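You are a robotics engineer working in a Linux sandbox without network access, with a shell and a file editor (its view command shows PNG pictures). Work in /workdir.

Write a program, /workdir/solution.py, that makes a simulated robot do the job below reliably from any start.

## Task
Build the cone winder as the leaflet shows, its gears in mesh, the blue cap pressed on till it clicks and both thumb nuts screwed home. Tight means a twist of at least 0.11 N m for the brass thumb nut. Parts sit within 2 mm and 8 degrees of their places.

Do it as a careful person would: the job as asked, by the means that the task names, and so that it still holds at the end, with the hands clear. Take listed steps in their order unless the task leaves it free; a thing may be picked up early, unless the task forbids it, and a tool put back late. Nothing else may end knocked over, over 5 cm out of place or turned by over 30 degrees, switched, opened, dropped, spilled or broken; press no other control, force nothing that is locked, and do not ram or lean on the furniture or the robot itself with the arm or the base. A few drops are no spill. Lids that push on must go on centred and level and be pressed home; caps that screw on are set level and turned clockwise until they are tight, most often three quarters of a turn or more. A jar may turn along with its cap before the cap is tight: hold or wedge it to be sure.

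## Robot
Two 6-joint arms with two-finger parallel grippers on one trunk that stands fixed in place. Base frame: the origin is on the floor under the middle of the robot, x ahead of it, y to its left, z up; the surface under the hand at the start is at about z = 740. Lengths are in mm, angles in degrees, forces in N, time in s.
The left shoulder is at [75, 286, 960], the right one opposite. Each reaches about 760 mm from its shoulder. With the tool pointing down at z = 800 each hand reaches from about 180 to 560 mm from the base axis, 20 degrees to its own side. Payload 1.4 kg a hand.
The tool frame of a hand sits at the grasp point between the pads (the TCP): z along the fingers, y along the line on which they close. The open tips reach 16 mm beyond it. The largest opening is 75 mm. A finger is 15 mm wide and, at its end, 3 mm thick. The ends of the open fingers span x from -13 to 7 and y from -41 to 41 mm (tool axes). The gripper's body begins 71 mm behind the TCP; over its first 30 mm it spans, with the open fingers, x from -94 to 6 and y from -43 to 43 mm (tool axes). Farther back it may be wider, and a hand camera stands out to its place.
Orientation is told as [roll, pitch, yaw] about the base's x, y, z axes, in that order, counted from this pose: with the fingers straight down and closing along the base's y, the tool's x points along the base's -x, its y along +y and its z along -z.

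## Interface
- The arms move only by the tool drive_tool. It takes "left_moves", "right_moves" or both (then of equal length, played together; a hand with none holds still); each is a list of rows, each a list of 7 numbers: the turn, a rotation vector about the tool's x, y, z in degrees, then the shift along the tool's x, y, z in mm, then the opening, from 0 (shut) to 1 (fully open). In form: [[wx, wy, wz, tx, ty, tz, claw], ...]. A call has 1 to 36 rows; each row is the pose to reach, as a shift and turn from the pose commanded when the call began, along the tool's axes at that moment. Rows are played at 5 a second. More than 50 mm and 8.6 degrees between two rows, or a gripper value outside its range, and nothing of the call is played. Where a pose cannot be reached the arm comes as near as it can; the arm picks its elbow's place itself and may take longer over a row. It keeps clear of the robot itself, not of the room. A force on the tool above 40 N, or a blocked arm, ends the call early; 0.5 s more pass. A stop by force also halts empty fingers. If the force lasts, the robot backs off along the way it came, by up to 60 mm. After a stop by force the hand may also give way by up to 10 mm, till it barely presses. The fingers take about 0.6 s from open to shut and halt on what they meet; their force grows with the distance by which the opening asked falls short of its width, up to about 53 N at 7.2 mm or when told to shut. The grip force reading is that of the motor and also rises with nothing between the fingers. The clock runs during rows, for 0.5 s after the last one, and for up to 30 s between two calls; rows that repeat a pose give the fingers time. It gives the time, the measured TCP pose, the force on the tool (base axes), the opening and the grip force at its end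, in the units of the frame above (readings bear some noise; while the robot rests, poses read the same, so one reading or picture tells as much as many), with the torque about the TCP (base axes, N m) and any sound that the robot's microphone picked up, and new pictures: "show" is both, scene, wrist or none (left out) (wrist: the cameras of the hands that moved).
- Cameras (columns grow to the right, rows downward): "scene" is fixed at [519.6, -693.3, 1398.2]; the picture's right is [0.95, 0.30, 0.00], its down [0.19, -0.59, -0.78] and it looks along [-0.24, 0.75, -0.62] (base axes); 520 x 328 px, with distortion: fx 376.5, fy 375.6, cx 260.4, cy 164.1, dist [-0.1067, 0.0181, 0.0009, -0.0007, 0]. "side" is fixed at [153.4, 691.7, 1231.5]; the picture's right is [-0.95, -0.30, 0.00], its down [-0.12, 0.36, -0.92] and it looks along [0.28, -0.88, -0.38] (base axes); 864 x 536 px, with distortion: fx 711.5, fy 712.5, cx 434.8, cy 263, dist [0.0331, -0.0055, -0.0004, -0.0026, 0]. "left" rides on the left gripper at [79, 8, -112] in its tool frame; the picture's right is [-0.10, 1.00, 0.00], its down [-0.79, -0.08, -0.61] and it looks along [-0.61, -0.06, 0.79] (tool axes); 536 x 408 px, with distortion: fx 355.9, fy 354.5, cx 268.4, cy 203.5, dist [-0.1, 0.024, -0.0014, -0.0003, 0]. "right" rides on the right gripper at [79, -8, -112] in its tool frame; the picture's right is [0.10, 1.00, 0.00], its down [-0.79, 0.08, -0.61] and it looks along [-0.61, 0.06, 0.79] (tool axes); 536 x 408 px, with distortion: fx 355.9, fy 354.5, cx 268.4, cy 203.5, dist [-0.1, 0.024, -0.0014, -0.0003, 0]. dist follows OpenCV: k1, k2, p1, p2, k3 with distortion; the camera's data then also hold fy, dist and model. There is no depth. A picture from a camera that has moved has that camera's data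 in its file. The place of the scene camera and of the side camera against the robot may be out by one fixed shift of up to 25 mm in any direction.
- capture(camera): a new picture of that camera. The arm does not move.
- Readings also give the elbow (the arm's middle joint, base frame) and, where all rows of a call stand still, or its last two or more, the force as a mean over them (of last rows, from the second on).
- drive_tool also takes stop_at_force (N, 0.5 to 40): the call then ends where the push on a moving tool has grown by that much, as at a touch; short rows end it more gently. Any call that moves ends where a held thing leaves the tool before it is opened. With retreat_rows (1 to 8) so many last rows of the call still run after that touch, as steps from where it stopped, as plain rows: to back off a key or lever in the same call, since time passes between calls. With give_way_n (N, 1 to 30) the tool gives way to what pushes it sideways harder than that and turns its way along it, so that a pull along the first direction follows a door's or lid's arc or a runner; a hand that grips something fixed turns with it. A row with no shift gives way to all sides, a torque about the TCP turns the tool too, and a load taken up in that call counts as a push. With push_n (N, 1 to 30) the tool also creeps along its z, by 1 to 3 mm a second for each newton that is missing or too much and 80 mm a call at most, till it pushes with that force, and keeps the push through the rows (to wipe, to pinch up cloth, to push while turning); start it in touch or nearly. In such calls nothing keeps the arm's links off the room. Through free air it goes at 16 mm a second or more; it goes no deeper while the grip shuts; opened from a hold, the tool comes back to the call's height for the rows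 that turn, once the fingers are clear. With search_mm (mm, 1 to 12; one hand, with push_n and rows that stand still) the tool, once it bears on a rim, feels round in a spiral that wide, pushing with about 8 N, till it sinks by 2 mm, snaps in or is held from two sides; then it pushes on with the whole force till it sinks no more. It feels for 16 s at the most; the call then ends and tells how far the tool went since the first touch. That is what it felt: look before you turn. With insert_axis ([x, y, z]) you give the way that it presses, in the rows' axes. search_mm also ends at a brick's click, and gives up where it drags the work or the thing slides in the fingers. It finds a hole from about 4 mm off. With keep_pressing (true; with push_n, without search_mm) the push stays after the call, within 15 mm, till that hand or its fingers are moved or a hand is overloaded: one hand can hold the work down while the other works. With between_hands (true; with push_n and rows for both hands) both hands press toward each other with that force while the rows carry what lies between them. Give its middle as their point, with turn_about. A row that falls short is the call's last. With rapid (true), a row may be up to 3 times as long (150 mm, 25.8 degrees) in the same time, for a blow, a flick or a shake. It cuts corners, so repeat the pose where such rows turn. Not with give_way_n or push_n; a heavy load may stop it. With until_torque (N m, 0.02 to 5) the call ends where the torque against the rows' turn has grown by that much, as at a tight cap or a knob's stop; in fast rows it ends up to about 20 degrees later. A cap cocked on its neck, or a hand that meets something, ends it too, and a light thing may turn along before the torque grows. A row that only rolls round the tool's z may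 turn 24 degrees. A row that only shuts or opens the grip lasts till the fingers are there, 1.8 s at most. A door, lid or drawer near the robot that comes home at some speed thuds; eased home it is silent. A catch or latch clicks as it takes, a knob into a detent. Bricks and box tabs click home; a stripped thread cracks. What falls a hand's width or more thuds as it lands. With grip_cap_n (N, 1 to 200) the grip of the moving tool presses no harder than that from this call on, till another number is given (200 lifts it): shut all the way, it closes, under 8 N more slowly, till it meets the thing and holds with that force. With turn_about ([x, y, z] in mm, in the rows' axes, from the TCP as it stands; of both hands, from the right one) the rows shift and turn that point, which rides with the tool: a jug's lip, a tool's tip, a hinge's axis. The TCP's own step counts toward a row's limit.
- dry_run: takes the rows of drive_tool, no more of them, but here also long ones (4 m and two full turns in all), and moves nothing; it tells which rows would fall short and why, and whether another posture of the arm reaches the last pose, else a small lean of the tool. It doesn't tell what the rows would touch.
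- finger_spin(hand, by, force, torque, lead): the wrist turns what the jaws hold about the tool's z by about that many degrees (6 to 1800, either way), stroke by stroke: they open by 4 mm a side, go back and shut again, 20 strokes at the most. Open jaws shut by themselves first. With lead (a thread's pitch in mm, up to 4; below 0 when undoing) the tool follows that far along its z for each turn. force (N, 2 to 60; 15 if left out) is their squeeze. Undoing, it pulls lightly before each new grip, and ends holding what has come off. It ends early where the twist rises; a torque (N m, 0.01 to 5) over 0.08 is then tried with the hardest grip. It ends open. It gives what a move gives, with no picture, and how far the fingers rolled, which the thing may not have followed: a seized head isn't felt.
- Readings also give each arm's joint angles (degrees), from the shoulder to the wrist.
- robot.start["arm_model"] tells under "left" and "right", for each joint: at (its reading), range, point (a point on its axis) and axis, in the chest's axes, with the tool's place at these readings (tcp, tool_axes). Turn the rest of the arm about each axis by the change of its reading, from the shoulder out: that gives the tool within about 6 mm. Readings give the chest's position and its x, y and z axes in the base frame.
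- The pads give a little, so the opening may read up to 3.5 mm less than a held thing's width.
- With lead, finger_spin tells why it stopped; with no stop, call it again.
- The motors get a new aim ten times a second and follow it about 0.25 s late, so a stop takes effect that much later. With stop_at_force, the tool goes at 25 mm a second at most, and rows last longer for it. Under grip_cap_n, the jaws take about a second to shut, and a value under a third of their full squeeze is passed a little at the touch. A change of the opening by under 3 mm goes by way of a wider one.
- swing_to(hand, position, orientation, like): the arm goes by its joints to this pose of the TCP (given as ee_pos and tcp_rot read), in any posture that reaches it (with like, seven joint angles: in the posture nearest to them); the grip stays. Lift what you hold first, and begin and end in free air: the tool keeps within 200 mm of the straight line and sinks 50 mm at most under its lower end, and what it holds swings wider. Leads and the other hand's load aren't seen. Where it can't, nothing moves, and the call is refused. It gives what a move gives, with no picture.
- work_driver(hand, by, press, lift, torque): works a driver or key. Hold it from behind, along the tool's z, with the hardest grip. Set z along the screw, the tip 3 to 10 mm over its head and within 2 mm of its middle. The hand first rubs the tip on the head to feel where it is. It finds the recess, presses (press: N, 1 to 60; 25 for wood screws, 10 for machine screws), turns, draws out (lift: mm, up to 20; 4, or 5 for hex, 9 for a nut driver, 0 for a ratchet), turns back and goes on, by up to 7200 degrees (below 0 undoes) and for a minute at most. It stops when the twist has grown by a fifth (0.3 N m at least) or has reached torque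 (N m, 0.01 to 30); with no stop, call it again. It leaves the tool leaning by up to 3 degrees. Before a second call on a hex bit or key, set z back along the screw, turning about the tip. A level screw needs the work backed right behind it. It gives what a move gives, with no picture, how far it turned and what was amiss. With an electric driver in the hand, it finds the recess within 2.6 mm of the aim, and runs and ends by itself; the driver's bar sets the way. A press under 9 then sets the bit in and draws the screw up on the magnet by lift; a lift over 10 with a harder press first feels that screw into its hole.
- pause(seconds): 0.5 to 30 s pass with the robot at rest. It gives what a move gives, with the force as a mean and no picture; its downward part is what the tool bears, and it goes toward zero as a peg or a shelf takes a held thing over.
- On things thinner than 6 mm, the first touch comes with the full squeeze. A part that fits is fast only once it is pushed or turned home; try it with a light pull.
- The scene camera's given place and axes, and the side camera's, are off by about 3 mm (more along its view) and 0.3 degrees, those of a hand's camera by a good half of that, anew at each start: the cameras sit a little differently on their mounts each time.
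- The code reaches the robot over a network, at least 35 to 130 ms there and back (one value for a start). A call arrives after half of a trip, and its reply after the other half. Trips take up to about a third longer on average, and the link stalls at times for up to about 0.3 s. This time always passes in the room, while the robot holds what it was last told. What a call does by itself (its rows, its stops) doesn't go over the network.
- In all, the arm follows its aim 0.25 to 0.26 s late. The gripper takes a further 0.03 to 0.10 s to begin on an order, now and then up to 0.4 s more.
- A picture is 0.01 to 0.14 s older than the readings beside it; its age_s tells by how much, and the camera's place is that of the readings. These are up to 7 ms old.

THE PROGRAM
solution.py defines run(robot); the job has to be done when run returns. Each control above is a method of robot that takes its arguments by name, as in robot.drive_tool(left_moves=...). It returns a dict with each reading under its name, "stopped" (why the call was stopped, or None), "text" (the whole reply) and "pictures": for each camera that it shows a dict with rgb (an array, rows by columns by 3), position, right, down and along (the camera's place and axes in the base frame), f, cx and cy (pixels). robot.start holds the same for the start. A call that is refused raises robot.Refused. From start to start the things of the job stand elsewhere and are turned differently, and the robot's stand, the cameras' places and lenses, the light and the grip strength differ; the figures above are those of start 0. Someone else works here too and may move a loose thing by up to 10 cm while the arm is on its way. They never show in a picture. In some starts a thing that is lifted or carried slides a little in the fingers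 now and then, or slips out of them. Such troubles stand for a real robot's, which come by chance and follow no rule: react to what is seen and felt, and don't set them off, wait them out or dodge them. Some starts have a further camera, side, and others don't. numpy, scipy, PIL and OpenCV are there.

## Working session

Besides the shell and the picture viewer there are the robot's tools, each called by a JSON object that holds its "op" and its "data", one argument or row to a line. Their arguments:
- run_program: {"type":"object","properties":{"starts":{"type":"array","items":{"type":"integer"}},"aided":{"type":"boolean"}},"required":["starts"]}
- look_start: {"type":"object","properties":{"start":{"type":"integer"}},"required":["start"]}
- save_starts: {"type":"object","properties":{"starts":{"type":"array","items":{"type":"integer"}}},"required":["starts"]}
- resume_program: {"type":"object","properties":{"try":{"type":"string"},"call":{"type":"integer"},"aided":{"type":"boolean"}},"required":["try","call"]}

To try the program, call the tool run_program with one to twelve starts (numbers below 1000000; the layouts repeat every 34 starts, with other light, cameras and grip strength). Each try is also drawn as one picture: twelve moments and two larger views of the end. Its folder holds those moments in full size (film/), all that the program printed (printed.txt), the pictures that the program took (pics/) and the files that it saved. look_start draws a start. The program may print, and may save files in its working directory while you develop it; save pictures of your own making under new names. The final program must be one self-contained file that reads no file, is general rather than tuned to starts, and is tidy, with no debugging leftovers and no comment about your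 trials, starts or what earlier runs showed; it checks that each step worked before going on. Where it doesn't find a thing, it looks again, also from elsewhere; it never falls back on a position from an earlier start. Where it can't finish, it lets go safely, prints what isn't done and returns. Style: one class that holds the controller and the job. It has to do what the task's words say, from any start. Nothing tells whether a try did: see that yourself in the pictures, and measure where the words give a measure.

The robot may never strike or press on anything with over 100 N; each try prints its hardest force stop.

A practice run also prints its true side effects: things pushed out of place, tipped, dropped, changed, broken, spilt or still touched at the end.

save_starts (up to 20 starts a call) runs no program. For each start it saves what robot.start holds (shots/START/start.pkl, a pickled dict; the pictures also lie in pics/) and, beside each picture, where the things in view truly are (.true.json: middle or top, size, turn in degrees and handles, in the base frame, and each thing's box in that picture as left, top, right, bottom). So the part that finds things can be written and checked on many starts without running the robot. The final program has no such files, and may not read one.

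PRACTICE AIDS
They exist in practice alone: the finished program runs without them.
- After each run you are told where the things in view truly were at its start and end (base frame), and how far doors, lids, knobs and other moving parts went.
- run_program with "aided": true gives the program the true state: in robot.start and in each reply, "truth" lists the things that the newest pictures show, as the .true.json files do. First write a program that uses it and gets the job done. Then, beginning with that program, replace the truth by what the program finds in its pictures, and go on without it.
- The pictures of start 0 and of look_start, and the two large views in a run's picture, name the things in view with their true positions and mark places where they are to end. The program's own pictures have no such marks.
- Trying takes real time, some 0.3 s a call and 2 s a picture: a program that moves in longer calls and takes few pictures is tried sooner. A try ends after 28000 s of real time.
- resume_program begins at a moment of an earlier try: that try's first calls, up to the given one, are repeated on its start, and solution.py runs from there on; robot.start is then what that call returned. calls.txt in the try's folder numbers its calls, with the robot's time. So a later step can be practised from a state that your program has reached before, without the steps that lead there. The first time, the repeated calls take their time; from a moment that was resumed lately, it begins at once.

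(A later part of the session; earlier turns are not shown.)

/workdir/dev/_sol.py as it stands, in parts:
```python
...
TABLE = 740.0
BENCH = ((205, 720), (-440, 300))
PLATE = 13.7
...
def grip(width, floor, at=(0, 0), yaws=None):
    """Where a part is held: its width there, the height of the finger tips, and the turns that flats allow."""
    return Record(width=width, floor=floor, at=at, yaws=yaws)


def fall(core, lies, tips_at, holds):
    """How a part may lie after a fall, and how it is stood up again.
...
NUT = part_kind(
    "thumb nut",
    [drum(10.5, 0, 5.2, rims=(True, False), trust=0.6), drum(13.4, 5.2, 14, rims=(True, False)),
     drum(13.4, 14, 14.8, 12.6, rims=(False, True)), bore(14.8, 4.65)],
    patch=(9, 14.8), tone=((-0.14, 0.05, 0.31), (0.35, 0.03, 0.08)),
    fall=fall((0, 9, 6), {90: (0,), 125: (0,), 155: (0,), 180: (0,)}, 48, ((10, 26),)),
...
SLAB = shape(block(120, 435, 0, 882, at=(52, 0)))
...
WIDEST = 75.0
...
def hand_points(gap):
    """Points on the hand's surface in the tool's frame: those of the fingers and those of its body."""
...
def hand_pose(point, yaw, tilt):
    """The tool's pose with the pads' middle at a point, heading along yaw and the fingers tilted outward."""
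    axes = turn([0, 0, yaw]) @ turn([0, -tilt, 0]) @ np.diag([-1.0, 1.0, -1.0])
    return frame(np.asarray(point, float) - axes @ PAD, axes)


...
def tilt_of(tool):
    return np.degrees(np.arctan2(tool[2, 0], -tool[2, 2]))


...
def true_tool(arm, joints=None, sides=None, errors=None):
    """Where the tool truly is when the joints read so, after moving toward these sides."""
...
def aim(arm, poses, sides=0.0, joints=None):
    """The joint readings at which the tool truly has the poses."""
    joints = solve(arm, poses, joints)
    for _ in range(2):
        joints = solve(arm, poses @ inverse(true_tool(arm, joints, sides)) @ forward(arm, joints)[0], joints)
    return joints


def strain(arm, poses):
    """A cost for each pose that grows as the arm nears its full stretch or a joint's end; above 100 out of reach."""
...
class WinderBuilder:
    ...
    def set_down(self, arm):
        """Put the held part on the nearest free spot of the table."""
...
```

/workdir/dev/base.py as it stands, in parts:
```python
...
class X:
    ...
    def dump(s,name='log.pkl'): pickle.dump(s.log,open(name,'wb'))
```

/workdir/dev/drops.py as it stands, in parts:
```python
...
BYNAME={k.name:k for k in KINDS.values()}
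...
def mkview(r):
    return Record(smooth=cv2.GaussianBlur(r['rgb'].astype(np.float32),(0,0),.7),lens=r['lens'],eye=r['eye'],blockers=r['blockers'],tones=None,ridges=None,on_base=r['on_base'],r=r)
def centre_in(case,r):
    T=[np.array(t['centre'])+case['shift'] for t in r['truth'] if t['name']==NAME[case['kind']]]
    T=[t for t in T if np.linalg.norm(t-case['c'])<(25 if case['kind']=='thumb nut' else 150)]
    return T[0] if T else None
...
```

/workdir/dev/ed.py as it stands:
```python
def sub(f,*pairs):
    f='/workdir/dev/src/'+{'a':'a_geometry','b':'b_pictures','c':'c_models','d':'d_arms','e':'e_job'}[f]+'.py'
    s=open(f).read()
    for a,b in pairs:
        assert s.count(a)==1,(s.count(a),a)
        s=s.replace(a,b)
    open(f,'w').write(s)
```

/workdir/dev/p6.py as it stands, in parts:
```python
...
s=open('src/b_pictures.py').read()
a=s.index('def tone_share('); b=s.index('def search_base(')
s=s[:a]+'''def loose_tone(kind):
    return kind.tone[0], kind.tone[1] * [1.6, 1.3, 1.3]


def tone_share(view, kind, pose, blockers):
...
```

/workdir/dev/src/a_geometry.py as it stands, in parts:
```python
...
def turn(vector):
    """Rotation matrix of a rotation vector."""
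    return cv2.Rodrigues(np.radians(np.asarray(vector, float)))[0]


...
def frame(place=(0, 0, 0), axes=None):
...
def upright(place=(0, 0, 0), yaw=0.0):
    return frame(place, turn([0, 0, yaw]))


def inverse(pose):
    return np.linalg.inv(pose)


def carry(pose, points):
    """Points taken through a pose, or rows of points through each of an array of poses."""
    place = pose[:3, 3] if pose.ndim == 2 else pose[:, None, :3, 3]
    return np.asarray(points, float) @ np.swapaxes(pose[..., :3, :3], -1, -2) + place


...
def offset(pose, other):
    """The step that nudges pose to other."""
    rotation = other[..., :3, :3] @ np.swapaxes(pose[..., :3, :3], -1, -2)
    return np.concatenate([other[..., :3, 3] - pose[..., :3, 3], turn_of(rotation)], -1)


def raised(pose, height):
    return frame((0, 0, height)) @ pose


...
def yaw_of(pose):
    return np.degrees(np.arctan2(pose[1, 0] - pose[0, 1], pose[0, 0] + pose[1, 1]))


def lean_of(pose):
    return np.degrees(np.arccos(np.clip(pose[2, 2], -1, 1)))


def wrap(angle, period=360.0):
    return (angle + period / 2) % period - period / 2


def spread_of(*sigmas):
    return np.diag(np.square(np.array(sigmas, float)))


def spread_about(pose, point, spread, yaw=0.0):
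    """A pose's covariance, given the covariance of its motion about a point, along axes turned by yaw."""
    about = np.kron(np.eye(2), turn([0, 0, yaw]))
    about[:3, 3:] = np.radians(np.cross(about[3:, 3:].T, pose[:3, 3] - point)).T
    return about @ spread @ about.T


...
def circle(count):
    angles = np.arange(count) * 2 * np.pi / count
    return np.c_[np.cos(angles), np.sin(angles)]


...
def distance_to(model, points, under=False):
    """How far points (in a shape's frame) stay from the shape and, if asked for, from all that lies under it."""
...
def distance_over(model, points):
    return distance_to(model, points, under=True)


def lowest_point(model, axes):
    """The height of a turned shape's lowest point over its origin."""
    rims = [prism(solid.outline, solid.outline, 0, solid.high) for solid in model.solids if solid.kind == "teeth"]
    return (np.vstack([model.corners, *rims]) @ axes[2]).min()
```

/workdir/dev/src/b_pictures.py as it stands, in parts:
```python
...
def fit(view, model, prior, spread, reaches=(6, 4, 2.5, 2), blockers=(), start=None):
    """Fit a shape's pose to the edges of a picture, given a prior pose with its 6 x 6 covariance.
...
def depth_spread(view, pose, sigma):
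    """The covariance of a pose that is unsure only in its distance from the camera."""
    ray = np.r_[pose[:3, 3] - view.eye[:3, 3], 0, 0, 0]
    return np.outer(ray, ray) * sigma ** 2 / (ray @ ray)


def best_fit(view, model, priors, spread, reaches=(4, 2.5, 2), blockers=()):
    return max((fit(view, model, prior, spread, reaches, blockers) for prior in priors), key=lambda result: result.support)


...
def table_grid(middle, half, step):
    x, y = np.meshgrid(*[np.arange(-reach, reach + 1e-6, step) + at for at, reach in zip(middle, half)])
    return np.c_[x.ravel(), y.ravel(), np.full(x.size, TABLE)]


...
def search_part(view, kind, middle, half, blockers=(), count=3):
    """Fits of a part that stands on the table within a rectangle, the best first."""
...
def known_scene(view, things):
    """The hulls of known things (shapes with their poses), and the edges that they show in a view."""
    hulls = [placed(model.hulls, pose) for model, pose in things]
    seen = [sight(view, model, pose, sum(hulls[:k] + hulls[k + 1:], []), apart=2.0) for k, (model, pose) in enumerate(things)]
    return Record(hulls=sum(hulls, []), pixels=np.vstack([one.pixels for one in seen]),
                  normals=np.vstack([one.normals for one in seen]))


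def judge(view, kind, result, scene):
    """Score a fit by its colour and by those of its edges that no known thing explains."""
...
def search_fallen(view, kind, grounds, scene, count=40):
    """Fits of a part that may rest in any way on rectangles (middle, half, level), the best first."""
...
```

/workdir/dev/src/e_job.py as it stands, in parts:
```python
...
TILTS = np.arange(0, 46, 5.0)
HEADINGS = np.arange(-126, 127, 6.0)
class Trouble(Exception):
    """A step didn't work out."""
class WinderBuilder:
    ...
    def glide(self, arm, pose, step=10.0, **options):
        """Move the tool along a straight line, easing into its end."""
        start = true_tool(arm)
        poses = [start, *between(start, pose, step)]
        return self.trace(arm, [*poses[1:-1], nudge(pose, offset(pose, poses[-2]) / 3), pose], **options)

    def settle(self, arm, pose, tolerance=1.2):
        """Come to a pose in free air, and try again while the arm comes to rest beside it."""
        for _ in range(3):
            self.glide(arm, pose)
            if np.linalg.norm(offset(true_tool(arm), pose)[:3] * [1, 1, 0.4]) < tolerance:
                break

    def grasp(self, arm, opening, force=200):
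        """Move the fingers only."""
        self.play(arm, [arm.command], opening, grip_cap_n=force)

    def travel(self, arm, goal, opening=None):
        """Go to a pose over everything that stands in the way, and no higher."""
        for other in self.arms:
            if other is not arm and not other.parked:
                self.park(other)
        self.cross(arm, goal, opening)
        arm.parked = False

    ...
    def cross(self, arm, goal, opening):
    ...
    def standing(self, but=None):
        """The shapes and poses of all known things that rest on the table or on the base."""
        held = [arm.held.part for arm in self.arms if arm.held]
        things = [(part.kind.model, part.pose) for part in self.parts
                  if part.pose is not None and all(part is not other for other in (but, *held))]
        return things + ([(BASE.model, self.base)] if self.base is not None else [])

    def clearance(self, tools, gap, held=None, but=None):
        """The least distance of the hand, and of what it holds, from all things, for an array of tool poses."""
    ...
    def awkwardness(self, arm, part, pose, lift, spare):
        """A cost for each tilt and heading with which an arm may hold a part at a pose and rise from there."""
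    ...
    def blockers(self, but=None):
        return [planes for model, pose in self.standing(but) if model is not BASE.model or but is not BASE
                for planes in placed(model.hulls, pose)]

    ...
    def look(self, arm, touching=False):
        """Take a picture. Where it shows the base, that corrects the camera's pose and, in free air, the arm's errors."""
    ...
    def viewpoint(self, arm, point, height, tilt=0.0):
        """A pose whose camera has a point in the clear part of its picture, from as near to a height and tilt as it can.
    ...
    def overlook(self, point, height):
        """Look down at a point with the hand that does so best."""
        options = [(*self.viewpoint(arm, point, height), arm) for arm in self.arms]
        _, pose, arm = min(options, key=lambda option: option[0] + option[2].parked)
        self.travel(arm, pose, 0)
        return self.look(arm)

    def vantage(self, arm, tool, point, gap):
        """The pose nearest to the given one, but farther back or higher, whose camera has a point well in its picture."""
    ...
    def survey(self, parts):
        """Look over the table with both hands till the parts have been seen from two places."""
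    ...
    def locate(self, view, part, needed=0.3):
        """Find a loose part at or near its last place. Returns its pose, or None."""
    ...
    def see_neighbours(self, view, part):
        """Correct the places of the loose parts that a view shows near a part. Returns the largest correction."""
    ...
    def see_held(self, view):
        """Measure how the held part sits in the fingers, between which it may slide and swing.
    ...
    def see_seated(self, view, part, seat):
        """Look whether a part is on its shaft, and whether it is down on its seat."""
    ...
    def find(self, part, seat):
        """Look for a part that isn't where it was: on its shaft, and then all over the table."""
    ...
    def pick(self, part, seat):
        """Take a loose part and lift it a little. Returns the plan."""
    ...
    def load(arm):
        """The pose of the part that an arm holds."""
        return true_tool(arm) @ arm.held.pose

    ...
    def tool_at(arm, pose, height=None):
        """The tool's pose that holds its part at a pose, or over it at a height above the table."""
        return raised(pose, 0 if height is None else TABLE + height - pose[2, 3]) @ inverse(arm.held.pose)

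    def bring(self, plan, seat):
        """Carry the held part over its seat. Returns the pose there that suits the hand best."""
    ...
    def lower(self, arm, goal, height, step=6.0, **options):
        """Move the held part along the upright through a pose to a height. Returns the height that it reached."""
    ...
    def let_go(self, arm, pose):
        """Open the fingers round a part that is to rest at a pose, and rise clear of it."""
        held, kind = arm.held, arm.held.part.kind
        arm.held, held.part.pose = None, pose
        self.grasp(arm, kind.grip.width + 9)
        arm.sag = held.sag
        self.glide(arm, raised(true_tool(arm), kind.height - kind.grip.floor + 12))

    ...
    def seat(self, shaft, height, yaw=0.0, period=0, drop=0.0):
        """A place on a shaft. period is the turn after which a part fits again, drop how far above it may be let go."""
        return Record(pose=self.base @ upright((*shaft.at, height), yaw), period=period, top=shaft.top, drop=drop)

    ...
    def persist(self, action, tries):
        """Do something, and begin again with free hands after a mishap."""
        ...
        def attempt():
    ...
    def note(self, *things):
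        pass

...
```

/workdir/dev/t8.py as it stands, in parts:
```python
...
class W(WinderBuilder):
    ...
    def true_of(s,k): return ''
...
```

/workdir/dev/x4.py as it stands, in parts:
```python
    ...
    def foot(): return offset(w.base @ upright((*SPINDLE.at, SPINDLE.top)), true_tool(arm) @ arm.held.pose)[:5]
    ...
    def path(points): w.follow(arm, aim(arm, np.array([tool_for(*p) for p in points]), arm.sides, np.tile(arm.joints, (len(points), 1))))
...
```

View /workdir/runs/030_start75/film.png

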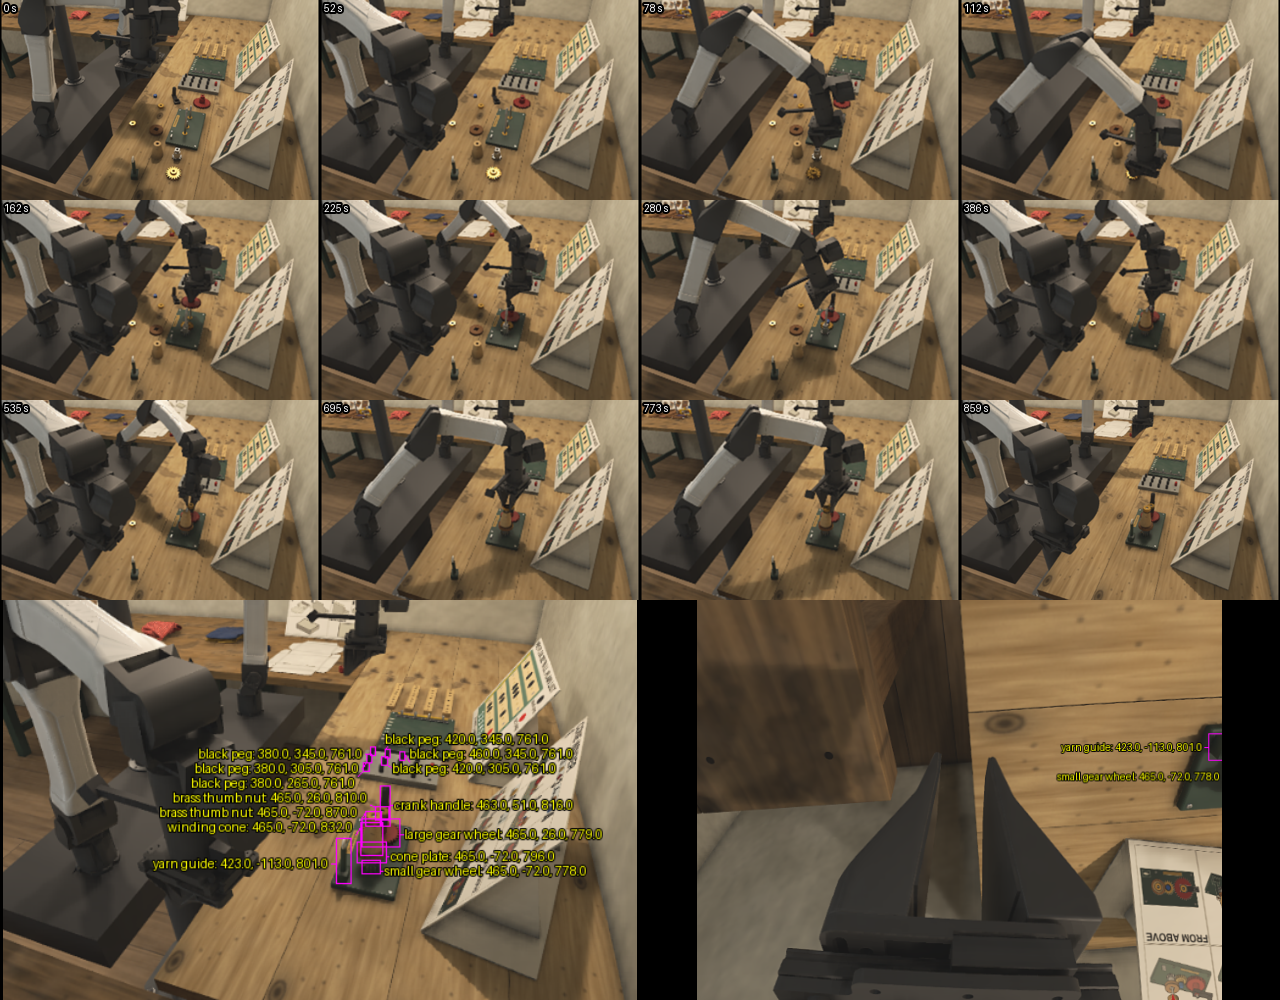

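```bash
cd /workdir/dev && rm -rf src_bak2 && cp -r src src_bak2 && cat > e1.py <<'EOF'
from ed import sub
sub('c',
('''    return Record(width=width, floor=floor, at=at, yaws=yaws)
''','''    return Record(width=width, at=np.array([*at, floor + 6.0]), below=6.0, yaws=yaws)
'''),
('''    """Where a part is held: its width there, the height of the finger tips, and the turns that flats allow."""
''','''    """How a part is held: its width, a point between the pads, the finger tips' depth below it, and the turns allowed."""
'''),
('''PITCH = 1.25
''','''PITCH = 1.25
UPRIGHT = 8.0
'''),
('''def grip_pose(kind, pose, yaw, tilt):
    """The tool's pose that holds a part which stands at a pose."""
    lowest = 6 * np.cos(np.radians(tilt)) + 5.4 * np.sin(np.radians(tilt))
    return hand_pose(carry(pose, [*kind.grip.at, 0]) + [0, 0, kind.grip.floor + lowest], yaw, tilt)
''','''def grip_pose(grip, pose, yaw, tilt):
    """The tool's pose that holds a part which rests at a pose."""
    lowest = 6 * np.cos(np.radians(tilt)) + 5.4 * np.sin(np.radians(abs(tilt)))
    return hand_pose(carry(pose, grip.at) + [0, 0, lowest - grip.below], yaw, tilt)


def rise_over(kind, grip, pose):
    """How far the finger tips have to rise from a grip to pass over the part."""
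    return grip.below - lowest_point(kind.model, -pose[:3, :3]) - grip.at @ pose[2, :3]
'''),
('np.arctan2(tool[2, 0], -tool[2, 2])','np.arctan2(-tool[..., 2, 0], -tool[..., 2, 2])'))
sub('b',
('''    return (field[..., 0] @ (weight * (x * x - y * y)) + field[..., 1] @ (weight * 2 * x * y)) / weight.sum()
''','''    return (field[..., 0] @ (weight * (x * x - y * y)) + field[..., 1] @ (weight * 2 * x * y)) / max(weight.sum(), 1)
'''),
('''        pose = result.pose
    return judge(view, kind, result, scene)
''','''        pose = result.pose
    result.level = level
    return judge(view, kind, result, scene)
'''))
sub('e',
('''HEADINGS = np.arange(-126, 127, 6.0)
''','''HEADINGS = np.arange(-126, 127, 6.0)
TILT_RANGE = (-33, 45)
'''),
('seated=False, lost_at=None, tried=[])','seated=False, last_place=None, handled=False, tried=[])\n                     '),
('''            if arm.held and (arm.gap < arm.held.part.kind.grip.width / 2 or "left the tool" in stopped):
                part = arm.held.part
                part.pose, part.lost_at, part.tried''','''            if arm.held and (arm.gap < arm.held.grip.width / 2 or "left the tool" in stopped):
                part = arm.held.part
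                part.pose, part.last_place, part.tried'''),
('self.clearance(tools, gap, arm.held) for gap in gaps','self.clearance(tools, gap, arm.held, floor=0) for gap in gaps'),
('''    def clearance(self, tools, gap, held=None, but=None):
        """The least distance of the hand, and of what it holds, from all things, for an array of tool poses."""
''','''    def clearance(self, tools, gap, held=None, but=None, floor=30):
        """The least distance of the hand, and of what it holds, from all things, for an array of tool poses.

        For the hand's body the table counts as higher by floor. The fingers and their load may come down to it.
        """
'''),
('''        least = np.minimum(points[:, :len(body), 2].min(1) - TABLE - 30, distance_over(SLAB, points).min(1))
''','''        heights = points[..., 2] - TABLE - np.where(np.arange(len(local)) < len(body), floor, -14)
        least = np.minimum(heights, distance_over(SLAB, points)).min(1)
'''),
('''                flat = inverse(upright(pose[:3, 3], yaw_of(pose)))
                least = np.minimum(least, distance_over(model, carry(flat, points)).min(1))
''','''                least = np.minimum(least, distance_to(model, carry(inverse(pose), points), lean_of(pose) < 45).min(1))
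'''),
('grip_pose(kind, pose, yaw, tilt) for tilt in TILTS','grip_pose(kind.grip, pose, yaw, tilt) for tilt in TILTS'),
('''cost[able] += np.interp(room, (-3, 0, 2, 5, 12), (200, 30, 8, 2.5, 0)) + 3 * unseen''','cost[able] += crowding(room) + 3 * unseen'),
('''    def plan(self, part, seat):
        """The cheapest way to take a part and set it on a seat with one grip, unlike those that were tried in vain."""
''','''    def plan(self, part, seat):
        """How to take a part: straight to its seat or, if one grip can't do that, to a better place on the table."""
        plan = self.plan_mounting(part, seat) if lean_of(part.pose) < UPRIGHT else None
        return plan if plan and plan.cost < 100 else self.plan_righting(part)

    def plan_mounting(self, part, seat):
        """The cheapest way to take a part and set it on a seat with one grip, unlike those that were tried in vain."""
'''),
('self.awkwardness(arm, part, part.pose, kind.height - kind.grip.floor + 25, 12)','self.awkwardness(arm, part, part.pose, rise_over(kind, kind.grip, part.pose) + 25, 12)'),
('''                plans.append(Record(cost=cost[row, column], arm=arm, tilt=tilt, first=firsts[row],
                                    last=lasts[row, column]))
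        return min(plans, key=lambda plan: plan.cost)
''','''                plans.append(Record(cost=cost[row, column], arm=arm, grip=kind.grip, tilt=tilt, first=firsts[row],
                                    last=lasts[row, column], mounts=True))
        return min(plans, key=lambda plan: plan.cost)

    def plan_righting(self, part):
        """The cheapest way to take a part across its axis, so that tilting the hand can stand it on its foot."""
        kind, pose = part.kind, part.pose
        along = np.degrees(np.arctan2(pose[1, 2], pose[0, 2]))
        ways = np.array([(yaw, tilt) for yaw in (*HEADINGS, along, wrap(along + 180)) for tilt in np.arange(-35, 46, 5.0)])
        askew = np.abs(np.sin(np.radians(ways[:, 0] - along))) * np.hypot(*pose[:2, 2])
        (yaws, tilts), askew = ways[askew < 0.16].T, askew[askew < 0.16]
        plans = []
        for (height, width), below in product(kind.fall.holds, (2, 5, 8)):
            hold = Record(width=width, at=np.r_[kind.grip.at[:2], height], below=below, yaws=None)
            tools = np.array([grip_pose(hold, pose, yaw, tilt) for yaw, tilt in zip(yaws, tilts)])
            needed = tilt_of(inverse(pose) @ tools)
            left = np.abs(needed - np.clip(needed, *TILT_RANGE))
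            own = np.min([distance_to(kind.model, carry(inverse(pose) @ frame((0, 0, lift)) @ tools,
                                                        np.vstack(hand_points(width + spare)))).min(1) - spare / 4
                          for lift, spare in ((0, 4), (0, 14), (10, 14), (20, 14), (35, 14))], axis=0)
            cost = (np.interp(left / kind.fall.tips_at, (0, 0.5, 1), (0, 1.5, 12)) + left / 4 * (left > kind.fall.tips_at)
                    + np.interp(own, (-4, -2, 1), (200, 10, 0)) + np.square(askew / 0.1) + (8 - below) / 3
                    + np.interp(carry(pose, hold.at)[2] - below - TABLE, (0, 3), (10, 0), 200) + (tilts / 30) ** 2
                    + crowding(self.clearance(tools, width + 12, but=part, floor=5)))
            for arm in self.arms:
                total = cost + np.maximum(strain(arm, tools), strain(arm, frame((0, 0, 50)) @ tools) / 2) + sum(
                    2 * (old.arm is arm) * np.exp(-np.square((tilts - old.tilt) / 12) - np.square((yaws - old.first) / 25))
                    for old in part.tried)
                best = np.argmin(total)
                plans.append(Record(cost=total[best], arm=arm, grip=hold, tilt=tilts[best], first=yaws[best],
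                                    last=yaws[best], mounts=False))
        return min(plans, key=lambda plan: plan.cost)
'''),
('''    def overlook(self, point, height):
        """Look down at a point with the hand that does so best."""
        options = [(*self.viewpoint(arm, point, height), arm) for arm in self.arms]
''','''    def overlook(self, point, height, tilt=0.0):
        """Look down at a point with the hand that does so best."""
        options = [(*self.viewpoint(arm, np.array(point), height, tilt), arm) for arm in self.arms]
'''),
('''        kind, blockers = part.kind, self.blockers(part)
        found = [result.pose for result in search_part(view, kind, part.pose[:2, 3], (25, 25), blockers) if result.score > 0.3]
        priors = [part.pose] + [upright([*pose[:2, 3], TABLE], yaw_of(pose)) for pose in found[:1]]
        unsure = 1 if view.on_base else 3
        spread = spread_of(4, 4, unsure, 0.3, 0.3, 4) + depth_spread(view, part.pose, unsure)
''','''        kind, blockers, stands = part.kind, self.blockers(part), lean_of(part.pose) < UPRIGHT
        found = search_part(view, kind, part.pose[:2, 3], (25, 25), blockers) if stands else []
        priors = [part.pose] + [upright([*result.pose[:2, 3], TABLE], yaw_of(result.pose))
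                                for result in found[:1] if result.score > 0.3]
        unsure, lean = 1 if view.on_base else 3, 0.3 if stands else 2
        spread = spread_of(4, 4, unsure, lean, lean, 4) + depth_spread(view, part.pose, unsure)
'''),
('''        about = np.kron(np.eye(2), turn([0, 0, heading_of(view.tool)]))
        about[:3, 3:] = np.radians(np.cross(about[3:, 3:].T, prior[:3, 3] - pad)).T
        result = fit(view, model, prior, about @ spread_of(0.8, 0.5, 0.8, 0.6, 2, 2) @ about.T, (6, 4, 2.5, 2), blockers)
''','''        heading = heading_of(view.tool)
        spread = spread_about(prior, pad, spread_of(0.8, 0.5, 0.8, 0.6, 2, 2), heading)
        result = fit(view, model, prior, spread, (6, 4, 2.5, 2), blockers)
'''),
('''            priors = [frame(pad + about[:3, :3] @ [ahead, 0, -down], turn(about[3:, 4] * swing)) @ frame(-pad) @ pose
                      for pose in twisted for ahead in (-3, 3) for down in (-3, 0, 3, 6, 10, 14) for swing in (-10, 0, 10)]
            other = best_fit(view, model, priors, about @ spread_of(3, 0.7, 3, 1.5, 6, 6) @ about.T, (6, 4, 2.5, 2), blockers)
''','''            axes = turn([0, 0, heading])
            priors = [frame(pad + axes @ [ahead, 0, -down], turn(axes[:, 1] * swing)) @ frame(-pad) @ pose
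                      for pose in twisted for ahead in (-3, 3) for down in (-3, 0, 3, 6, 10, 14) for swing in (-10, 0, 10)]
            spread = spread_about(prior, pad, spread_of(3, 0.7, 3, 1.5, 6, 6), heading)
            other = best_fit(view, model, priors, spread, (6, 4, 2.5, 2), blockers)
'''),
('''            part.pose, part.lost_at = None, seat.pose[:2, 3]
''','''            part.pose = None
'''),
('''        """Look for a part that isn't where it was: on its shaft, and then all over the table."""
        self.see_seated(self.overlook(seat.pose[:3, 3], 200), part, seat)
        for parts in ([part], [other for other in self.parts if not other.seated]):
            if part.pose is None:
                self.survey(parts)
        if part.pose is None:
            raise Trouble(f"the {part.kind.name} wasn't found")
        if part.lost_at is not None and np.linalg.norm(part.pose[:2, 3] - part.lost_at) > 15:
            part.tried = []
''','''        """Look for a part that isn't where it was: on its shaft, round its last place, and all over the table."""
        place = self.base[:2, 3] if part.last_place is None else part.last_place
        self.see_seated(self.overlook(seat.pose[:3, 3], 200), part, seat)
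        if part.pose is None and part.handled:
            self.search_round(part, place)
        for parts in ([part], [other for other in self.parts if not other.seated]):
            if part.pose is None:
                self.survey(parts)
        if part.pose is None:
            self.search_round(part, place + (25, 25))
        if part.pose is None:
            raise Trouble(f"the {part.kind.name} wasn't found")
        if np.linalg.norm(part.pose[:2, 3] - place) > 15:
            part.tried = []

    def search_round(self, part, place):
        """Look round a place for a part that may have fallen, and examine what seems to be it."""
        examined = []
        for step in ((0, 0), (-110, 0), (110, 0), (-50, 170), (-50, -170), (-210, 0), (70, 170), (70, -170)):
            middle = np.clip(place + step, *np.transpose(BENCH))
            view = self.overlook([*middle, TABLE], 250)
            grounds = [(middle, (130, 150), TABLE), (self.base[:2, 3], (60, 105), TABLE + PLATE)]
            sightings = search_fallen(view, part.kind, grounds, known_scene(view, self.standing()))
            self.note("sightings", [(s.pose[:3, 3].round().tolist(), round(lean_of(s.pose)), round(s.score, 2)) for s in sightings[:3]], self.true_of(part.kind))
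            for sighting in [sighting for sighting in sightings if sighting.score > 0.36][:6]:
                core = carry(sighting.pose, part.kind.fall.core)
                if all(np.linalg.norm(core - other) > 25 for other in examined):
                    examined.append(core)
                    part.pose = sighting.pose
                    self.examine(part)
                    if part.pose is not None:
                        return

    def examine(self, part):
        """Look closely, from above and at a slant, how a part rests near its supposed place, if it is there at all."""
        kind, core = part.kind, carry(part.pose, part.kind.fall.core)
        view = self.overlook(core, 170)
        grounds = [(core[:2], (35, 35), level) for level in (TABLE, TABLE + PLATE)]
        guesses = [guess for guess in search_fallen(view, kind, grounds, known_scene(view, self.standing(part)))
                   if guess.score > 0.28][:15]
        if guesses:
            part.pose = guesses[0].pose
            view = self.overlook(carry(part.pose, kind.fall.core), 130, 25)
            scene = known_scene(view, self.standing(part))
        part.pose, most = None, 0
        for guess in guesses:
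            spread = guess.spread + spread_of(2, 2, 1.5, 3, 3, 3)
            check = judge(view, kind, fit(view, kind.model, guess.pose, spread, (8, 5, 3, 2), scene.hulls), scene)
            stands = lean_of(check.pose) < UPRIGHT
            evidence = (guess.evidence + check.evidence) * (1.15 if stands else 1)
            if guess.score + check.score > 0.72 and evidence > most:
                part.pose = upright([*check.pose[:2, 3], guess.level], yaw_of(check.pose)) if stands else check.pose
                most = evidence
                self.note("  guess", check.pose[:3, 3], lean_of(guess.pose), lean_of(check.pose), guess.score, check.score, evidence)
        self.note("examined", len(guesses), part.pose is not None, self.true_of(kind))
'''),
('''plan.tilt, plan.first, plan.last, plan.cost)
''','''plan.tilt, plan.first, plan.last, plan.cost)
            self.note("  righting", plan.grip.at[2], plan.grip.below, lean_of(part.pose)) if not plan.mounts else None
'''),
('''            over = raised(grip_pose(kind, part.pose, plan.first, plan.tilt), kind.height - kind.grip.floor + 25)
            opening = min(kind.grip.width + 14, WIDEST)
''','''            over = raised(grip_pose(plan.grip, part.pose, plan.first, plan.tilt), rise_over(kind, plan.grip, part.pose) + 25)
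            opening = min(plan.grip.width + 14, WIDEST)
'''),
('''            before, part.pose = part.pose, self.locate(view, part)
            if part.pose is None:
                part.lost_at = before[:2, 3]
                part.tried.append(plan)
                break
            twist = wrap(yaw_of(part.pose) - yaw_of(before), seat.period) if seat.period else 0.0
            moved = max(np.linalg.norm(offset(before, part.pose)[:2]), self.see_neighbours(view, part))
            if abs(twist) < 11 and moved < 8:
                plan.first += twist if kind.grip.yaws else 0.0
''','''            before, part.last_place, part.pose = part.pose, part.pose[:2, 3], self.locate(view, part)
            if part.pose is None:
                part.tried.append(plan)
                break
            twist = wrap(yaw_of(part.pose) - yaw_of(before), seat.period) if seat.period and plan.mounts else 0.0
            moved = max(np.linalg.norm(offset(before, part.pose)[:2]), self.see_neighbours(view, part))
            if abs(twist) < 11 and moved < 8 and lean_of(inverse(before) @ part.pose) < 5:
                plan.first += twist if plan.grip.yaws else 0.0
'''),
('''        arm, target = plan.arm, grip_pose(kind, part.pose, plan.first, plan.tilt)
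        self.travel(arm, raised(target, kind.height - kind.grip.floor + 8))
''','''        arm, target = plan.arm, grip_pose(plan.grip, part.pose, plan.first, plan.tilt)
        part.handled = True
        self.travel(arm, raised(target, rise_over(kind, plan.grip, part.pose) + 8))
'''),
('grip_pose(kind, found.pose, plan.first, plan.tilt)','grip_pose(plan.grip, found.pose, plan.first, plan.tilt)'),
('''        held = inverse(view.tool) @ part.pose
        arm.held = Record(part=part, pose=frame((0, -carry(held, [*kind.grip.at, kind.grip.floor + 6])[1], 0)) @ held,
                          support=found.support, sag=arm.sag)
''','''        arm.held = Record(part=part, grip=plan.grip, pose=squeezed(inverse(view.tool) @ part.pose, plan.grip),
                          support=found.support, sag=arm.sag)
'''),
('np.clip((-tilt_of(true_tool(arm)) - 15) / 4, 0, 7)','np.clip((tilt_of(true_tool(arm)) - 15) / 4, 0, 7)'),
('''    def let_go(self, arm, pose):
        """Open the fingers round a part that is to rest at a pose, and rise clear of it."""
        held, kind = arm.held, arm.held.part.kind
        arm.held, held.part.pose = None, pose
        self.grasp(arm, kind.grip.width + 9)
        arm.sag = held.sag
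        self.glide(arm, raised(true_tool(arm), kind.height - kind.grip.floor + 12))
''','''    def let_go(self, arm, pose, spare=9):
        """Open the fingers round a part that is to rest at a pose, and rise clear of it."""
        held, part = arm.held, arm.held.part
        arm.held, part.pose, part.last_place = None, pose, pose[:2, 3]
        self.grasp(arm, min(held.grip.width + spare, WIDEST))
        arm.sag = held.sag
        self.glide(arm, raised(true_tool(arm), rise_over(part.kind, held.grip, pose) + 12))
'''),
('''        """Put the held part on the nearest free spot of the table."""
        now = self.load(arm)
        spots = np.r_[[[*now[:2, 3], TABLE]], table_grid(self.base[:2, 3] - (90, 0), (125, 200), 25)]
        goals = np.array([upright(spot, yaw_of(now)) for spot in spots])
        tools = goals @ inverse(arm.held.pose)
        cost = (np.linalg.norm(spots[:, :2] - now[:2, 3], axis=1) / 30 + strain(arm, tools)
                + np.interp(self.clearance(tools, arm.gap + 12, arm.held), (0, 8, 20), (200, 3, 0)))
        goal = goals[np.argmin(cost)]
        self.note("set down", goal[:2, 3], cost.min())
        if now[2, 3] > TABLE + 25 or np.argmin(cost):
            self.travel(arm, self.tool_at(arm, goal, 25))
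        self.lower(arm, goal, -4)
        self.let_go(arm, goal)
''','''        """Put the held part on a free spot of the table nearby, as upright as the hand can tilt it."""
        held, part, now = arm.held, arm.held.part, self.load(arm)
        kind, options = part.kind, []
        spots = np.r_[[[*now[:2, 3], TABLE]], table_grid(self.base[:2, 3] - (60, 0), (150, 240), 30)]
        bearings = np.degrees(np.arctan2(*(spots[:, :2] - arm.points[0, :2]).T[::-1]))
        headings = np.r_[np.full(len(spots), heading_of(true_tool(arm))), bearings]
        needed = tilt_of(inverse(held.pose))
        for tilt in {np.clip(needed, TILT_RANGE[0] + margin, TILT_RANGE[1] - margin) for margin in (0, 4, 8, 14, 25)}:
            axes = (hand_pose((0, 0, 0), 0, tilt) @ held.pose)[:3, :3]
            resting, left = frame((0, 0, -lowest_point(kind.model, axes)), axes), abs(needed - tilt)
            goals = np.array([upright(spot, heading) @ resting for spot, heading in zip([*spots, *spots], headings)])
            tools = goals @ inverse(held.pose)
            cost = (np.linalg.norm(goals[:, :2, 3] - now[:2, 3], axis=1) / 40 + np.abs(headings - headings[0]) / 60
                    + toppling(kind, left) + strain(arm, tools) + strain(arm, frame((0, 0, 40)) @ tools) / 2
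                    + crowding(self.clearance(frame((0, 0, 10)) @ tools, arm.gap + 20, held, floor=5) - 10))
            if left > kind.fall.tips_at:
                again = [hand_pose(tool[:3, 3], heading, -25 * np.sign(needed)) for tool, heading in zip(tools, headings)]
                cost += np.minimum(strain(arm, np.array(again)) + crowding(self.clearance(np.array(again), WIDEST, floor=0)), 20)
            options.append((cost.min(), goals[np.argmin(cost)]))
        cost, goal = min(options, key=lambda option: option[0])
        self.note("set down", goal[:3, 3], needed, lean_of(goal), heading_of(self.tool_at(arm, goal)), cost)
        if np.abs(offset(raised(goal, now[2, 3] - goal[2, 3]), now)).max() > 3 or now[2, 3] > goal[2, 3] + 30:
            self.travel(arm, self.tool_at(arm, raised(goal, 25)))
            self.see_held(self.look(arm))
            axes = (self.load(arm) if lean_of(goal) > UPRIGHT else goal)[:3, :3]
            goal = frame((*goal[:2, 3], TABLE - lowest_point(kind.model, axes)), axes)
        self.lower(arm, goal, goal[2, 3] - TABLE - 5)
        self.let_go(arm, goal, 20)
        if lean_of(goal) > UPRIGHT / 2:
            self.examine(part)
'''),
('''        def attempt():
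            if part.pose is None:
                self.find(part, seat)
            if not part.seated:
                plan = self.pick(part, seat)
                self.let_go(plan.arm, setter(plan.arm, self.bring(plan, seat), seat))
                self.travel(plan.arm, self.vantage(plan.arm, true_tool(plan.arm), seat.pose[:3, 3], plan.arm.gap))
                self.see_seated(self.look(plan.arm), part, seat)
            if not part.seated:
                raise Trouble(f"the {part.kind.name} doesn't sit on its seat")

        self.persist(attempt, 8)
''','''        def attempt():
            if part.pose is None:
                self.find(part, seat)
            if not part.seated:
                plan = self.pick(part, seat)
                if not plan.mounts:
                    raise Trouble(f"the {part.kind.name} has to be stood up first")
                self.let_go(plan.arm, setter(plan.arm, self.bring(plan, seat), seat))
                self.travel(plan.arm, self.vantage(plan.arm, true_tool(plan.arm), seat.pose[:3, 3], plan.arm.gap))
                self.see_seated(self.look(plan.arm), part, seat)
            if not part.seated:
                raise Trouble(f"the {part.kind.name} doesn't sit on its seat")

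        self.persist(attempt, 12)
'''),
('grip_pose(part.kind, raised(part.pose, -sink * share), start','grip_pose(NUT.grip, raised(part.pose, -sink * share), start'),
('Turn the hand round an upright part to a heading','Turn the hand round a nut to a heading'),
('grip_pose(part.kind, part.pose, heading, tilt) @','grip_pose(NUT.grip, part.pose, heading, tilt) @'),
('0.7 * part.kind.grip.width * circle(8), np.full(8, part.kind.height)','0.7 * NUT.grip.width * circle(8), np.full(8, NUT.height)'),
('a hand round a part sees the most of it','a hand round a nut sees the most of it'),
('raised(grip_pose(NUT, part.pose, watch, tilt), 25)','raised(grip_pose(NUT.grip, part.pose, watch, tilt), 25)'),
('self.settle(arm, grip_pose(NUT, part.pose, watch, tilt), 2.0)','self.settle(arm, grip_pose(NUT.grip, part.pose, watch, tilt), 2.0)'),
('''            cost = (np.interp(left / kind.fall.tips_at, (0, 0.5, 1), (0, 1.5, 12)) + left / 4 * (left > kind.fall.tips_at)
                    + np.interp(own''','''            cost = (toppling(kind, left)
                    + np.interp(own'''),
)
sub('c',('''def heading_of(tool):''','''def squeezed(pose, grip):
    """Where a part at a pose in the tool's frame comes to lie when the fingers shut on it."""
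    point, axis = carry(pose, grip.at), pose[:3, 2]
    return frame(point * [1, 0, 1], turn(np.degrees(np.cross(axis, axis * [1, 0, 1])))) @ frame(-point) @ pose


def crowding(room):
    """A cost that grows as the room round the hand shrinks; above 100 it doesn't fit."""
    return np.interp(room, (-3, 0, 2, 5, 12), (200, 30, 8, 2.5, 0))


def toppling(kind, lean):
    """A cost for letting a part go at a lean."""
    return np.interp(lean / kind.fall.tips_at, (0, 0.5, 1), (0, 2, 14)) + np.maximum(lean - kind.fall.tips_at, 0) / 3


def heading_of(tool):'''))
sub('a',('from types import','from itertools import product\nfrom types import'))
EOF
python e1.py && grep -n "lost_at\|grip.floor" src/*.py; sed -n 12,20p src/e_job.py; cat t8.py | head -40
```

```text
class WinderBuilder:
    def __init__(self, robot):
        self.robot = robot
        self.arms = [make_arm(robot.start, side) for side in ("right", "left")]
        self.base = None
        self.parts = [Record(kind=kind, pose=None, seated=False, last_place=None, handled=False, tried=[])
                      for kind in KINDS]
        self.reply = robot.start

from lib import *
class W(WinderBuilder):
    def __init__(s,p):
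        s.__dict__.update(pickle.load(open(p,'rb')))
        import _sol
        for q,k in zip(s.parts,_sol.KINDS): q.kind=k; q.tried=[]
    def note(s,*a): print(*a)
    def true_of(s,k): return ''
    def follow(s,arm,path,opening=None,**k):
        T=true_tool(arm,np.array(path)); print(np.c_[T[::4,:3,3],[heading_of(t) for t in T[::4]]].round()); arm.joints=path[-1]
import _sol,sys,time
sys.modules['solution']=_sol
w=W('/workdir/runs/026_start53/ck_small_gear.pkl')
part=w.part(BRASS_GEAR); seat=w.seat(MIDDLE_SHAFT,GEAR_SEAT,period=20); p=w.plan(part,seat); print(p.tilt,p.first,p.last,p.cost)
arm=p.arm; g=grip_pose(BRASS_GEAR,part.pose,p.first,p.tilt); arm.joints=aim(arm,raised(g,20)[None])[0]; arm.gap=20; arm.held=Record(part=part,pose=inverse(g)@part.pose)
goal=seat.pose; twist = wrap(p.last - heading_of(w.tool_at(arm, goal))); goal = goal @ upright(yaw=twist - wrap(twist, seat.period))
t=time.time(); w.cross(arm,w.tool_at(arm,goal,seat.top+14),None); print(time.time()-t)
d='026_start58'
w=W('/workdir/runs/%s/ck_crank.pkl'%d)
L=pickle.load(open('/workdir/runs/%s/log.pkl'%d,'rb'))[1]
for r in pickle.load(open('/workdir/runs/%s/views.pkl'%d,'rb')):
    if r['n'] not in (30,33,45): continue
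    v=make_view(L[r['call']][2]['pictures'][r['side']],r['eye'],r['blockers']); v.on_base=False
    w.locate(v,w.part(CAP))
```

```bash
cd /workdir/dev && export OMP_NUM_THREADS=1 OPENBLAS_NUM_THREADS=1 && python - <<'EOF'
from ed import sub
sub('e',('floor, -14)','floor, -10)'),
('''        part.handled = True
        self.travel(arm, raised(target, rise''','''        self.travel(arm, raised(target, rise'''),
('''        slid = self.see_held(self.look(arm))
        if slid is None''','''        part.handled, slid = True, self.see_held(self.look(arm))
        if slid is None'''),
('''            self.search_round(part, place)
''','''            part.handled = False
            self.search_round(part, place)
'''))
EOF
cat > t9.py <<'EOF'
from drops import *
import _sol,sys,time
from multiprocessing import Pool
sys.modules['solution']=_sol
class Stop(Exception): pass
class W(WinderBuilder):
    def __init__(s,p):
        s.__dict__.update(pickle.load(open(p,'rb'))); s.out=[]
        for q,k in zip(s.parts,_sol.KINDS): q.kind=k; q.tried=[]
    def note(s,*a):
        if a[0]=='set down': s.out.append('down at %s needed %.0f lean %.0f h%.0f cost %.1f'%((a[1]-s.base[:3,3]).round()[:2],*a[2:])); raise Stop
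    def true_of(s,k): return ''
C=pickle.load(open('drops.pkl','rb'))
def job(i):
    c=C[i]; kind=BYNAME[c['kind']]; r=c['views'][1]; T=centre_in(c,r)
    if T is None: return
    w=W(glob.glob('/workdir/runs/02[89]_start%d/ck_survey.pkl'%c['s'])[0])
    for q,(n,p) in zip(w.parts,r['parts']): q.pose=p
    part=[q for q in w.parts if q.kind is kind and q.pose is None][-1]
    cache='/tmp/fall%d.pkl'%i
    if not os.path.exists(cache):
        v=mkview(r); F=search_fallen(v,kind,[(T[:2],(35,35),l) for l in (TABLE,TABLE+PLATE)],known_scene(v,w.standing())); pickle.dump((F[0].pose,F[0].level) if F else None,open(cache,'wb'))
    got=pickle.load(open(cache,'rb'))
    if got is None: return
    part.pose=got[0]; t=time.time()
    p=w.plan_righting(part); arm=p.arm
    s='%d %s lean %.0f/%d lev%.0f at %s: %s t%.0f h%.0f z%.0f b%.0f cost %.1f (%.0fs)'%(i,kind.name,lean_of(part.pose),c['tilt'],got[1]-TABLE,(part.pose[:2,3]-w.base[:2,3]).round(),arm.side[0],p.tilt,p.first,p.grip.at[2],p.grip.below,p.cost,time.time()-t)
    g=grip_pose(p.grip,part.pose,p.first,p.tilt); arm.joints=aim(arm,raised(g,20)[None])[0]; arm.gap=p.grip.width
    arm.held=Record(part=part,grip=p.grip,pose=squeezed(inverse(g)@part.pose,p.grip)); t=time.time()
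    try: w.set_down(arm)
    except Stop: pass
    return s+' | '+w.out[-1]+' (%.0fs)'%(time.time()-t)
if __name__=='__main__':
    ids=[int(x) for x in sys.argv[1].split(',')] if len(sys.argv)>1 else sorted([i for i,c in enumerate(C) if c['tilt']>=8],key=lambda i:C[i]['kind'])
    for s in Pool(2).imap(job,ids):
        if s: print(s,flush=True)
EOF
timeout 570 python t9.py
```

```text
44 blue cap lean 87/86 lev0 at [-165.  120.]: l t-25 h-6 z6 b5 cost 3.7 (0s) | down at [-120.   60.] needed 62 lean 21 h-43 cost 4.8 (3s)
64 blue cap lean 90/86 lev0 at [-69.  65.]: l t5 h6 z6 b5 cost 82.6 (1s) | down at [-210.  180.] needed -85 lean 56 h6 cost 21.6 (5s)
72 blue cap lean 177/180 lev0 at [-70.  94.]: r t45 h-12 z6 b2 cost 38.7 (4s) | down at [-120. -150.] needed -136 lean 117 h22 cost 43.9 (4s)
79 blue cap lean 88/88 lev0 at [-69.  62.]: l t35 h-90 z6 b5 cost 204.0 (1s) | down at [-180.  150.] needed -53 lean 24 h-39 cost 7.7 (3s)
1 brass gear lean 180/180 lev0 at [-119.   52.]: l t-30 h72 z4 b8 cost 26.6 (9s) | down at [-120.  120.] needed 150 lean 105 h-35 cost 32.7 (5s)
12 brass gear lean 15/15 lev0 at [-158.   -4.]: r t0 h-54 z4 b8 cost 0.2 (4s) | down at [-210.    0.] needed -15 lean 7 h-54 cost 2.9 (1s)
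69 brass gear lean 21/21 lev0 at [  30. -123.]: r t-10 h-90 z4 b8 cost 0.8 (5s) | down at [  60. -180.] needed 11 lean 0 h-90 cost 3.6 (1s)
6 cone lean 105/99 lev0 at [-165. -190.]: r t5 h13 z8 b8 cost 24.5 (0s) | down at [-120. -210.] needed -100 lean 71 h12 cost 28.0 (4s)
26 cone lean 98/99 lev0 at [  -9. -181.]: r t-10 h-13 z8 b8 cost 16.2 (1s) | down at [ -90. -150.] needed 88 lean 43 h-13 cost 18.5 (5s)
34 cone lean 100/99 lev0 at [  -3. -227.]: r t-10 h-0 z8 b8 cost 16.7 (1s) | down at [ -60. -180.] needed 90 lean 45 h-0 cost 19.8 (4s)
40 cone lean 104/99 lev0 at [-181. -284.]: r t45 h60 z8 b8 cost 9.6 (1s) | down at [-210. -240.] needed -59 lean 26 h60 cost 8.3 (4s)
50 cone lean 98/99 lev0 at [-157. -106.]: r t-35 h79 z8 b8 cost 5.4 (1s) | down at [-180. -120.] needed 63 lean 18 h79 cost 3.3 (3s)
54 cone lean 96/99 lev0 at [ -84. -173.]: r t45 h-12 z8 b8 cost 5.9 (1s) | down at [-210. -180.] needed -51 lean 22 h-12 cost 9.7 (3s)
74 cone lean 95/99 lev0 at [ -85. -204.]: r t45 h-6 z8 b8 cost 5.0 (0s) | down at [-150. -210.] needed -50 lean 17 h-6 cost 4.6 (3s)
25 cone plate lean 25/22 lev0 at [-70. -17.]: r t25 h0 z6 b8 cost 4.4 (1s) | down at [-120.  -90.] needed 0 lean 0 h-0 cost 3.0 (1s)
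45 cone plate lean 17/16 lev0 at [-83. -79.]: r t15 h9 z6 b8 cost 0.3 (1s) | down at [-120.  -90.] needed -2 lean 0 h9 cost 2.0 (1s)
80 cone plate lean 20/19 lev0 at [-76. -40.]: r t25 h0 z6 b8 cost 1.4 (1s) | down at [-120.  -60.] needed 5 lean 0 h-0 cost 2.4 (1s)
31 crank lean 34/29 lev0 at [-28.  96.]: l t5 h-36 z26 b8 cost 0.0 (2s) | down at [-60. 150.] needed -29 lean 10 h-36 cost 3.7 (2s)
71 crank lean 94/93 lev0 at [-115.  149.]: l t20 h-10 z26 b5 cost 18.1 (1s) | down at [-115.  148.] needed -74 lean 49 h-10 cost 20.4 (5s)
2 large gear lean 5/11 lev0 at [ 14. 134.]: l t10 h-49 z28 b8 cost 0.1 (9s) | down at [  0. 180.] needed 5 lean 0 h-49 cost 1.9 (0s)
0 small gear lean 96/104 lev0 at [  -3. -230.]: r t45 h90 z27 b2 cost 9.6 (2s) | down at [ -60. -240.] needed -51 lean 18 h90 cost 3.3 (3s)
11 small gear lean 102/102 lev14 at [-25. -45.]: l t45 h-78 z27 b8 cost 9.6 (3s) | down at [-210.  240.] needed -57 lean 24 h-78 cost 11.7 (3s)
60 small gear lean 95/95 lev14 at [-125.  -78.]: r t45 h-11 z27 b8 cost 5.7 (2s) | down at [-210. -120.] needed -50 lean 21 h-11 cost 6.2 (3s)
35 thumb nut lean 50/58 lev0 at [-67.   9.]: r t20 h-6 z10 b8 cost 3.0 (1s) | down at [-210.   30.] needed -30 lean 5 h-6 cost 4.7 (2s)
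55 thumb nut lean 1/180 lev0 at [-102.   40.]: r t0 h-78 z10 b5 cost 1.0 (5s) | down at [-120.   30.] needed -1 lean 0 h-78 cost 1.3 (1s)
66 thumb nut lean 57/56 lev0 at [  6. 113.]: l t25 h30 z10 b2 cost 36.4 (1s) | down at [ 30. 150.] needed 82 lean 37 h-18 cost 11.5 (3s)
75 thumb nut lean 90/90 lev0 at [-66.  -5.]: r t35 h6 z10 b8 cost 5.4 (1s) | down at [-210.    0.] needed -55 lean 26 h6 cost 7.4 (2s)
7 yarn guide lean 95/94 lev0 at [ -74. -181.]: r t45 h14 z38 b8 cost 11.1 (1s) | down at [-180. -210.] needed -50 lean 17 h14 cost 10.8 (3s)
29 yarn guide lean 95/94 lev0 at [-123. -194.]: r t-20 h57 z38 b8 cost 17.5 (2s) | down at [-120. -210.] needed 75 lean 30 h57 cost 17.2 (4s)
36 yarn guide lean 94/94 lev0 at [-170. -177.]: r t-15 h-12 z62 b2 cost 35.5 (1s) | down at [ -60. -180.] needed -109 lean 76 h-12 cost 35.5 (3s)
43 yarn guide lean 94/94 lev0 at [-138. -206.]: r t0 h-30 z50 b8 cost 28.7 (2s) | down at [ -90. -210.] needed -94 lean 61 h-30 cost 28.2 (4s)
48 yarn guide lean 95/96 lev0 at [   4. -172.]: r t-15 h-44 z38 b5 cost 20.1 (2s) | down at [ -30. -210.] needed 80 lean 35 h-44 cost 19.8 (4s)
53 yarn guide lean 93/94 lev0 at [-142. -205.]: r t-5 h0 z50 b5 cost 29.8 (1s) | down at [ -90. -210.] needed -98 lean 69 h0 cost 33.4 (4s)
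76 yarn guide lean 87/94 lev0 at [ -93. -147.]: r t40 h28 z38 b8 cost 8.1 (1s) | down at [-180. -210.] needed -47 lean 14 h28 cost 7.4 (2s)
84 yarn guide lean 95/94 lev0 at [ -78. -176.]: r t45 h38 z50 b8 cost 9.1 (2s) | down at [-150. -210.] needed -50 lean 17 h37 cost 10.0 (4s)
```

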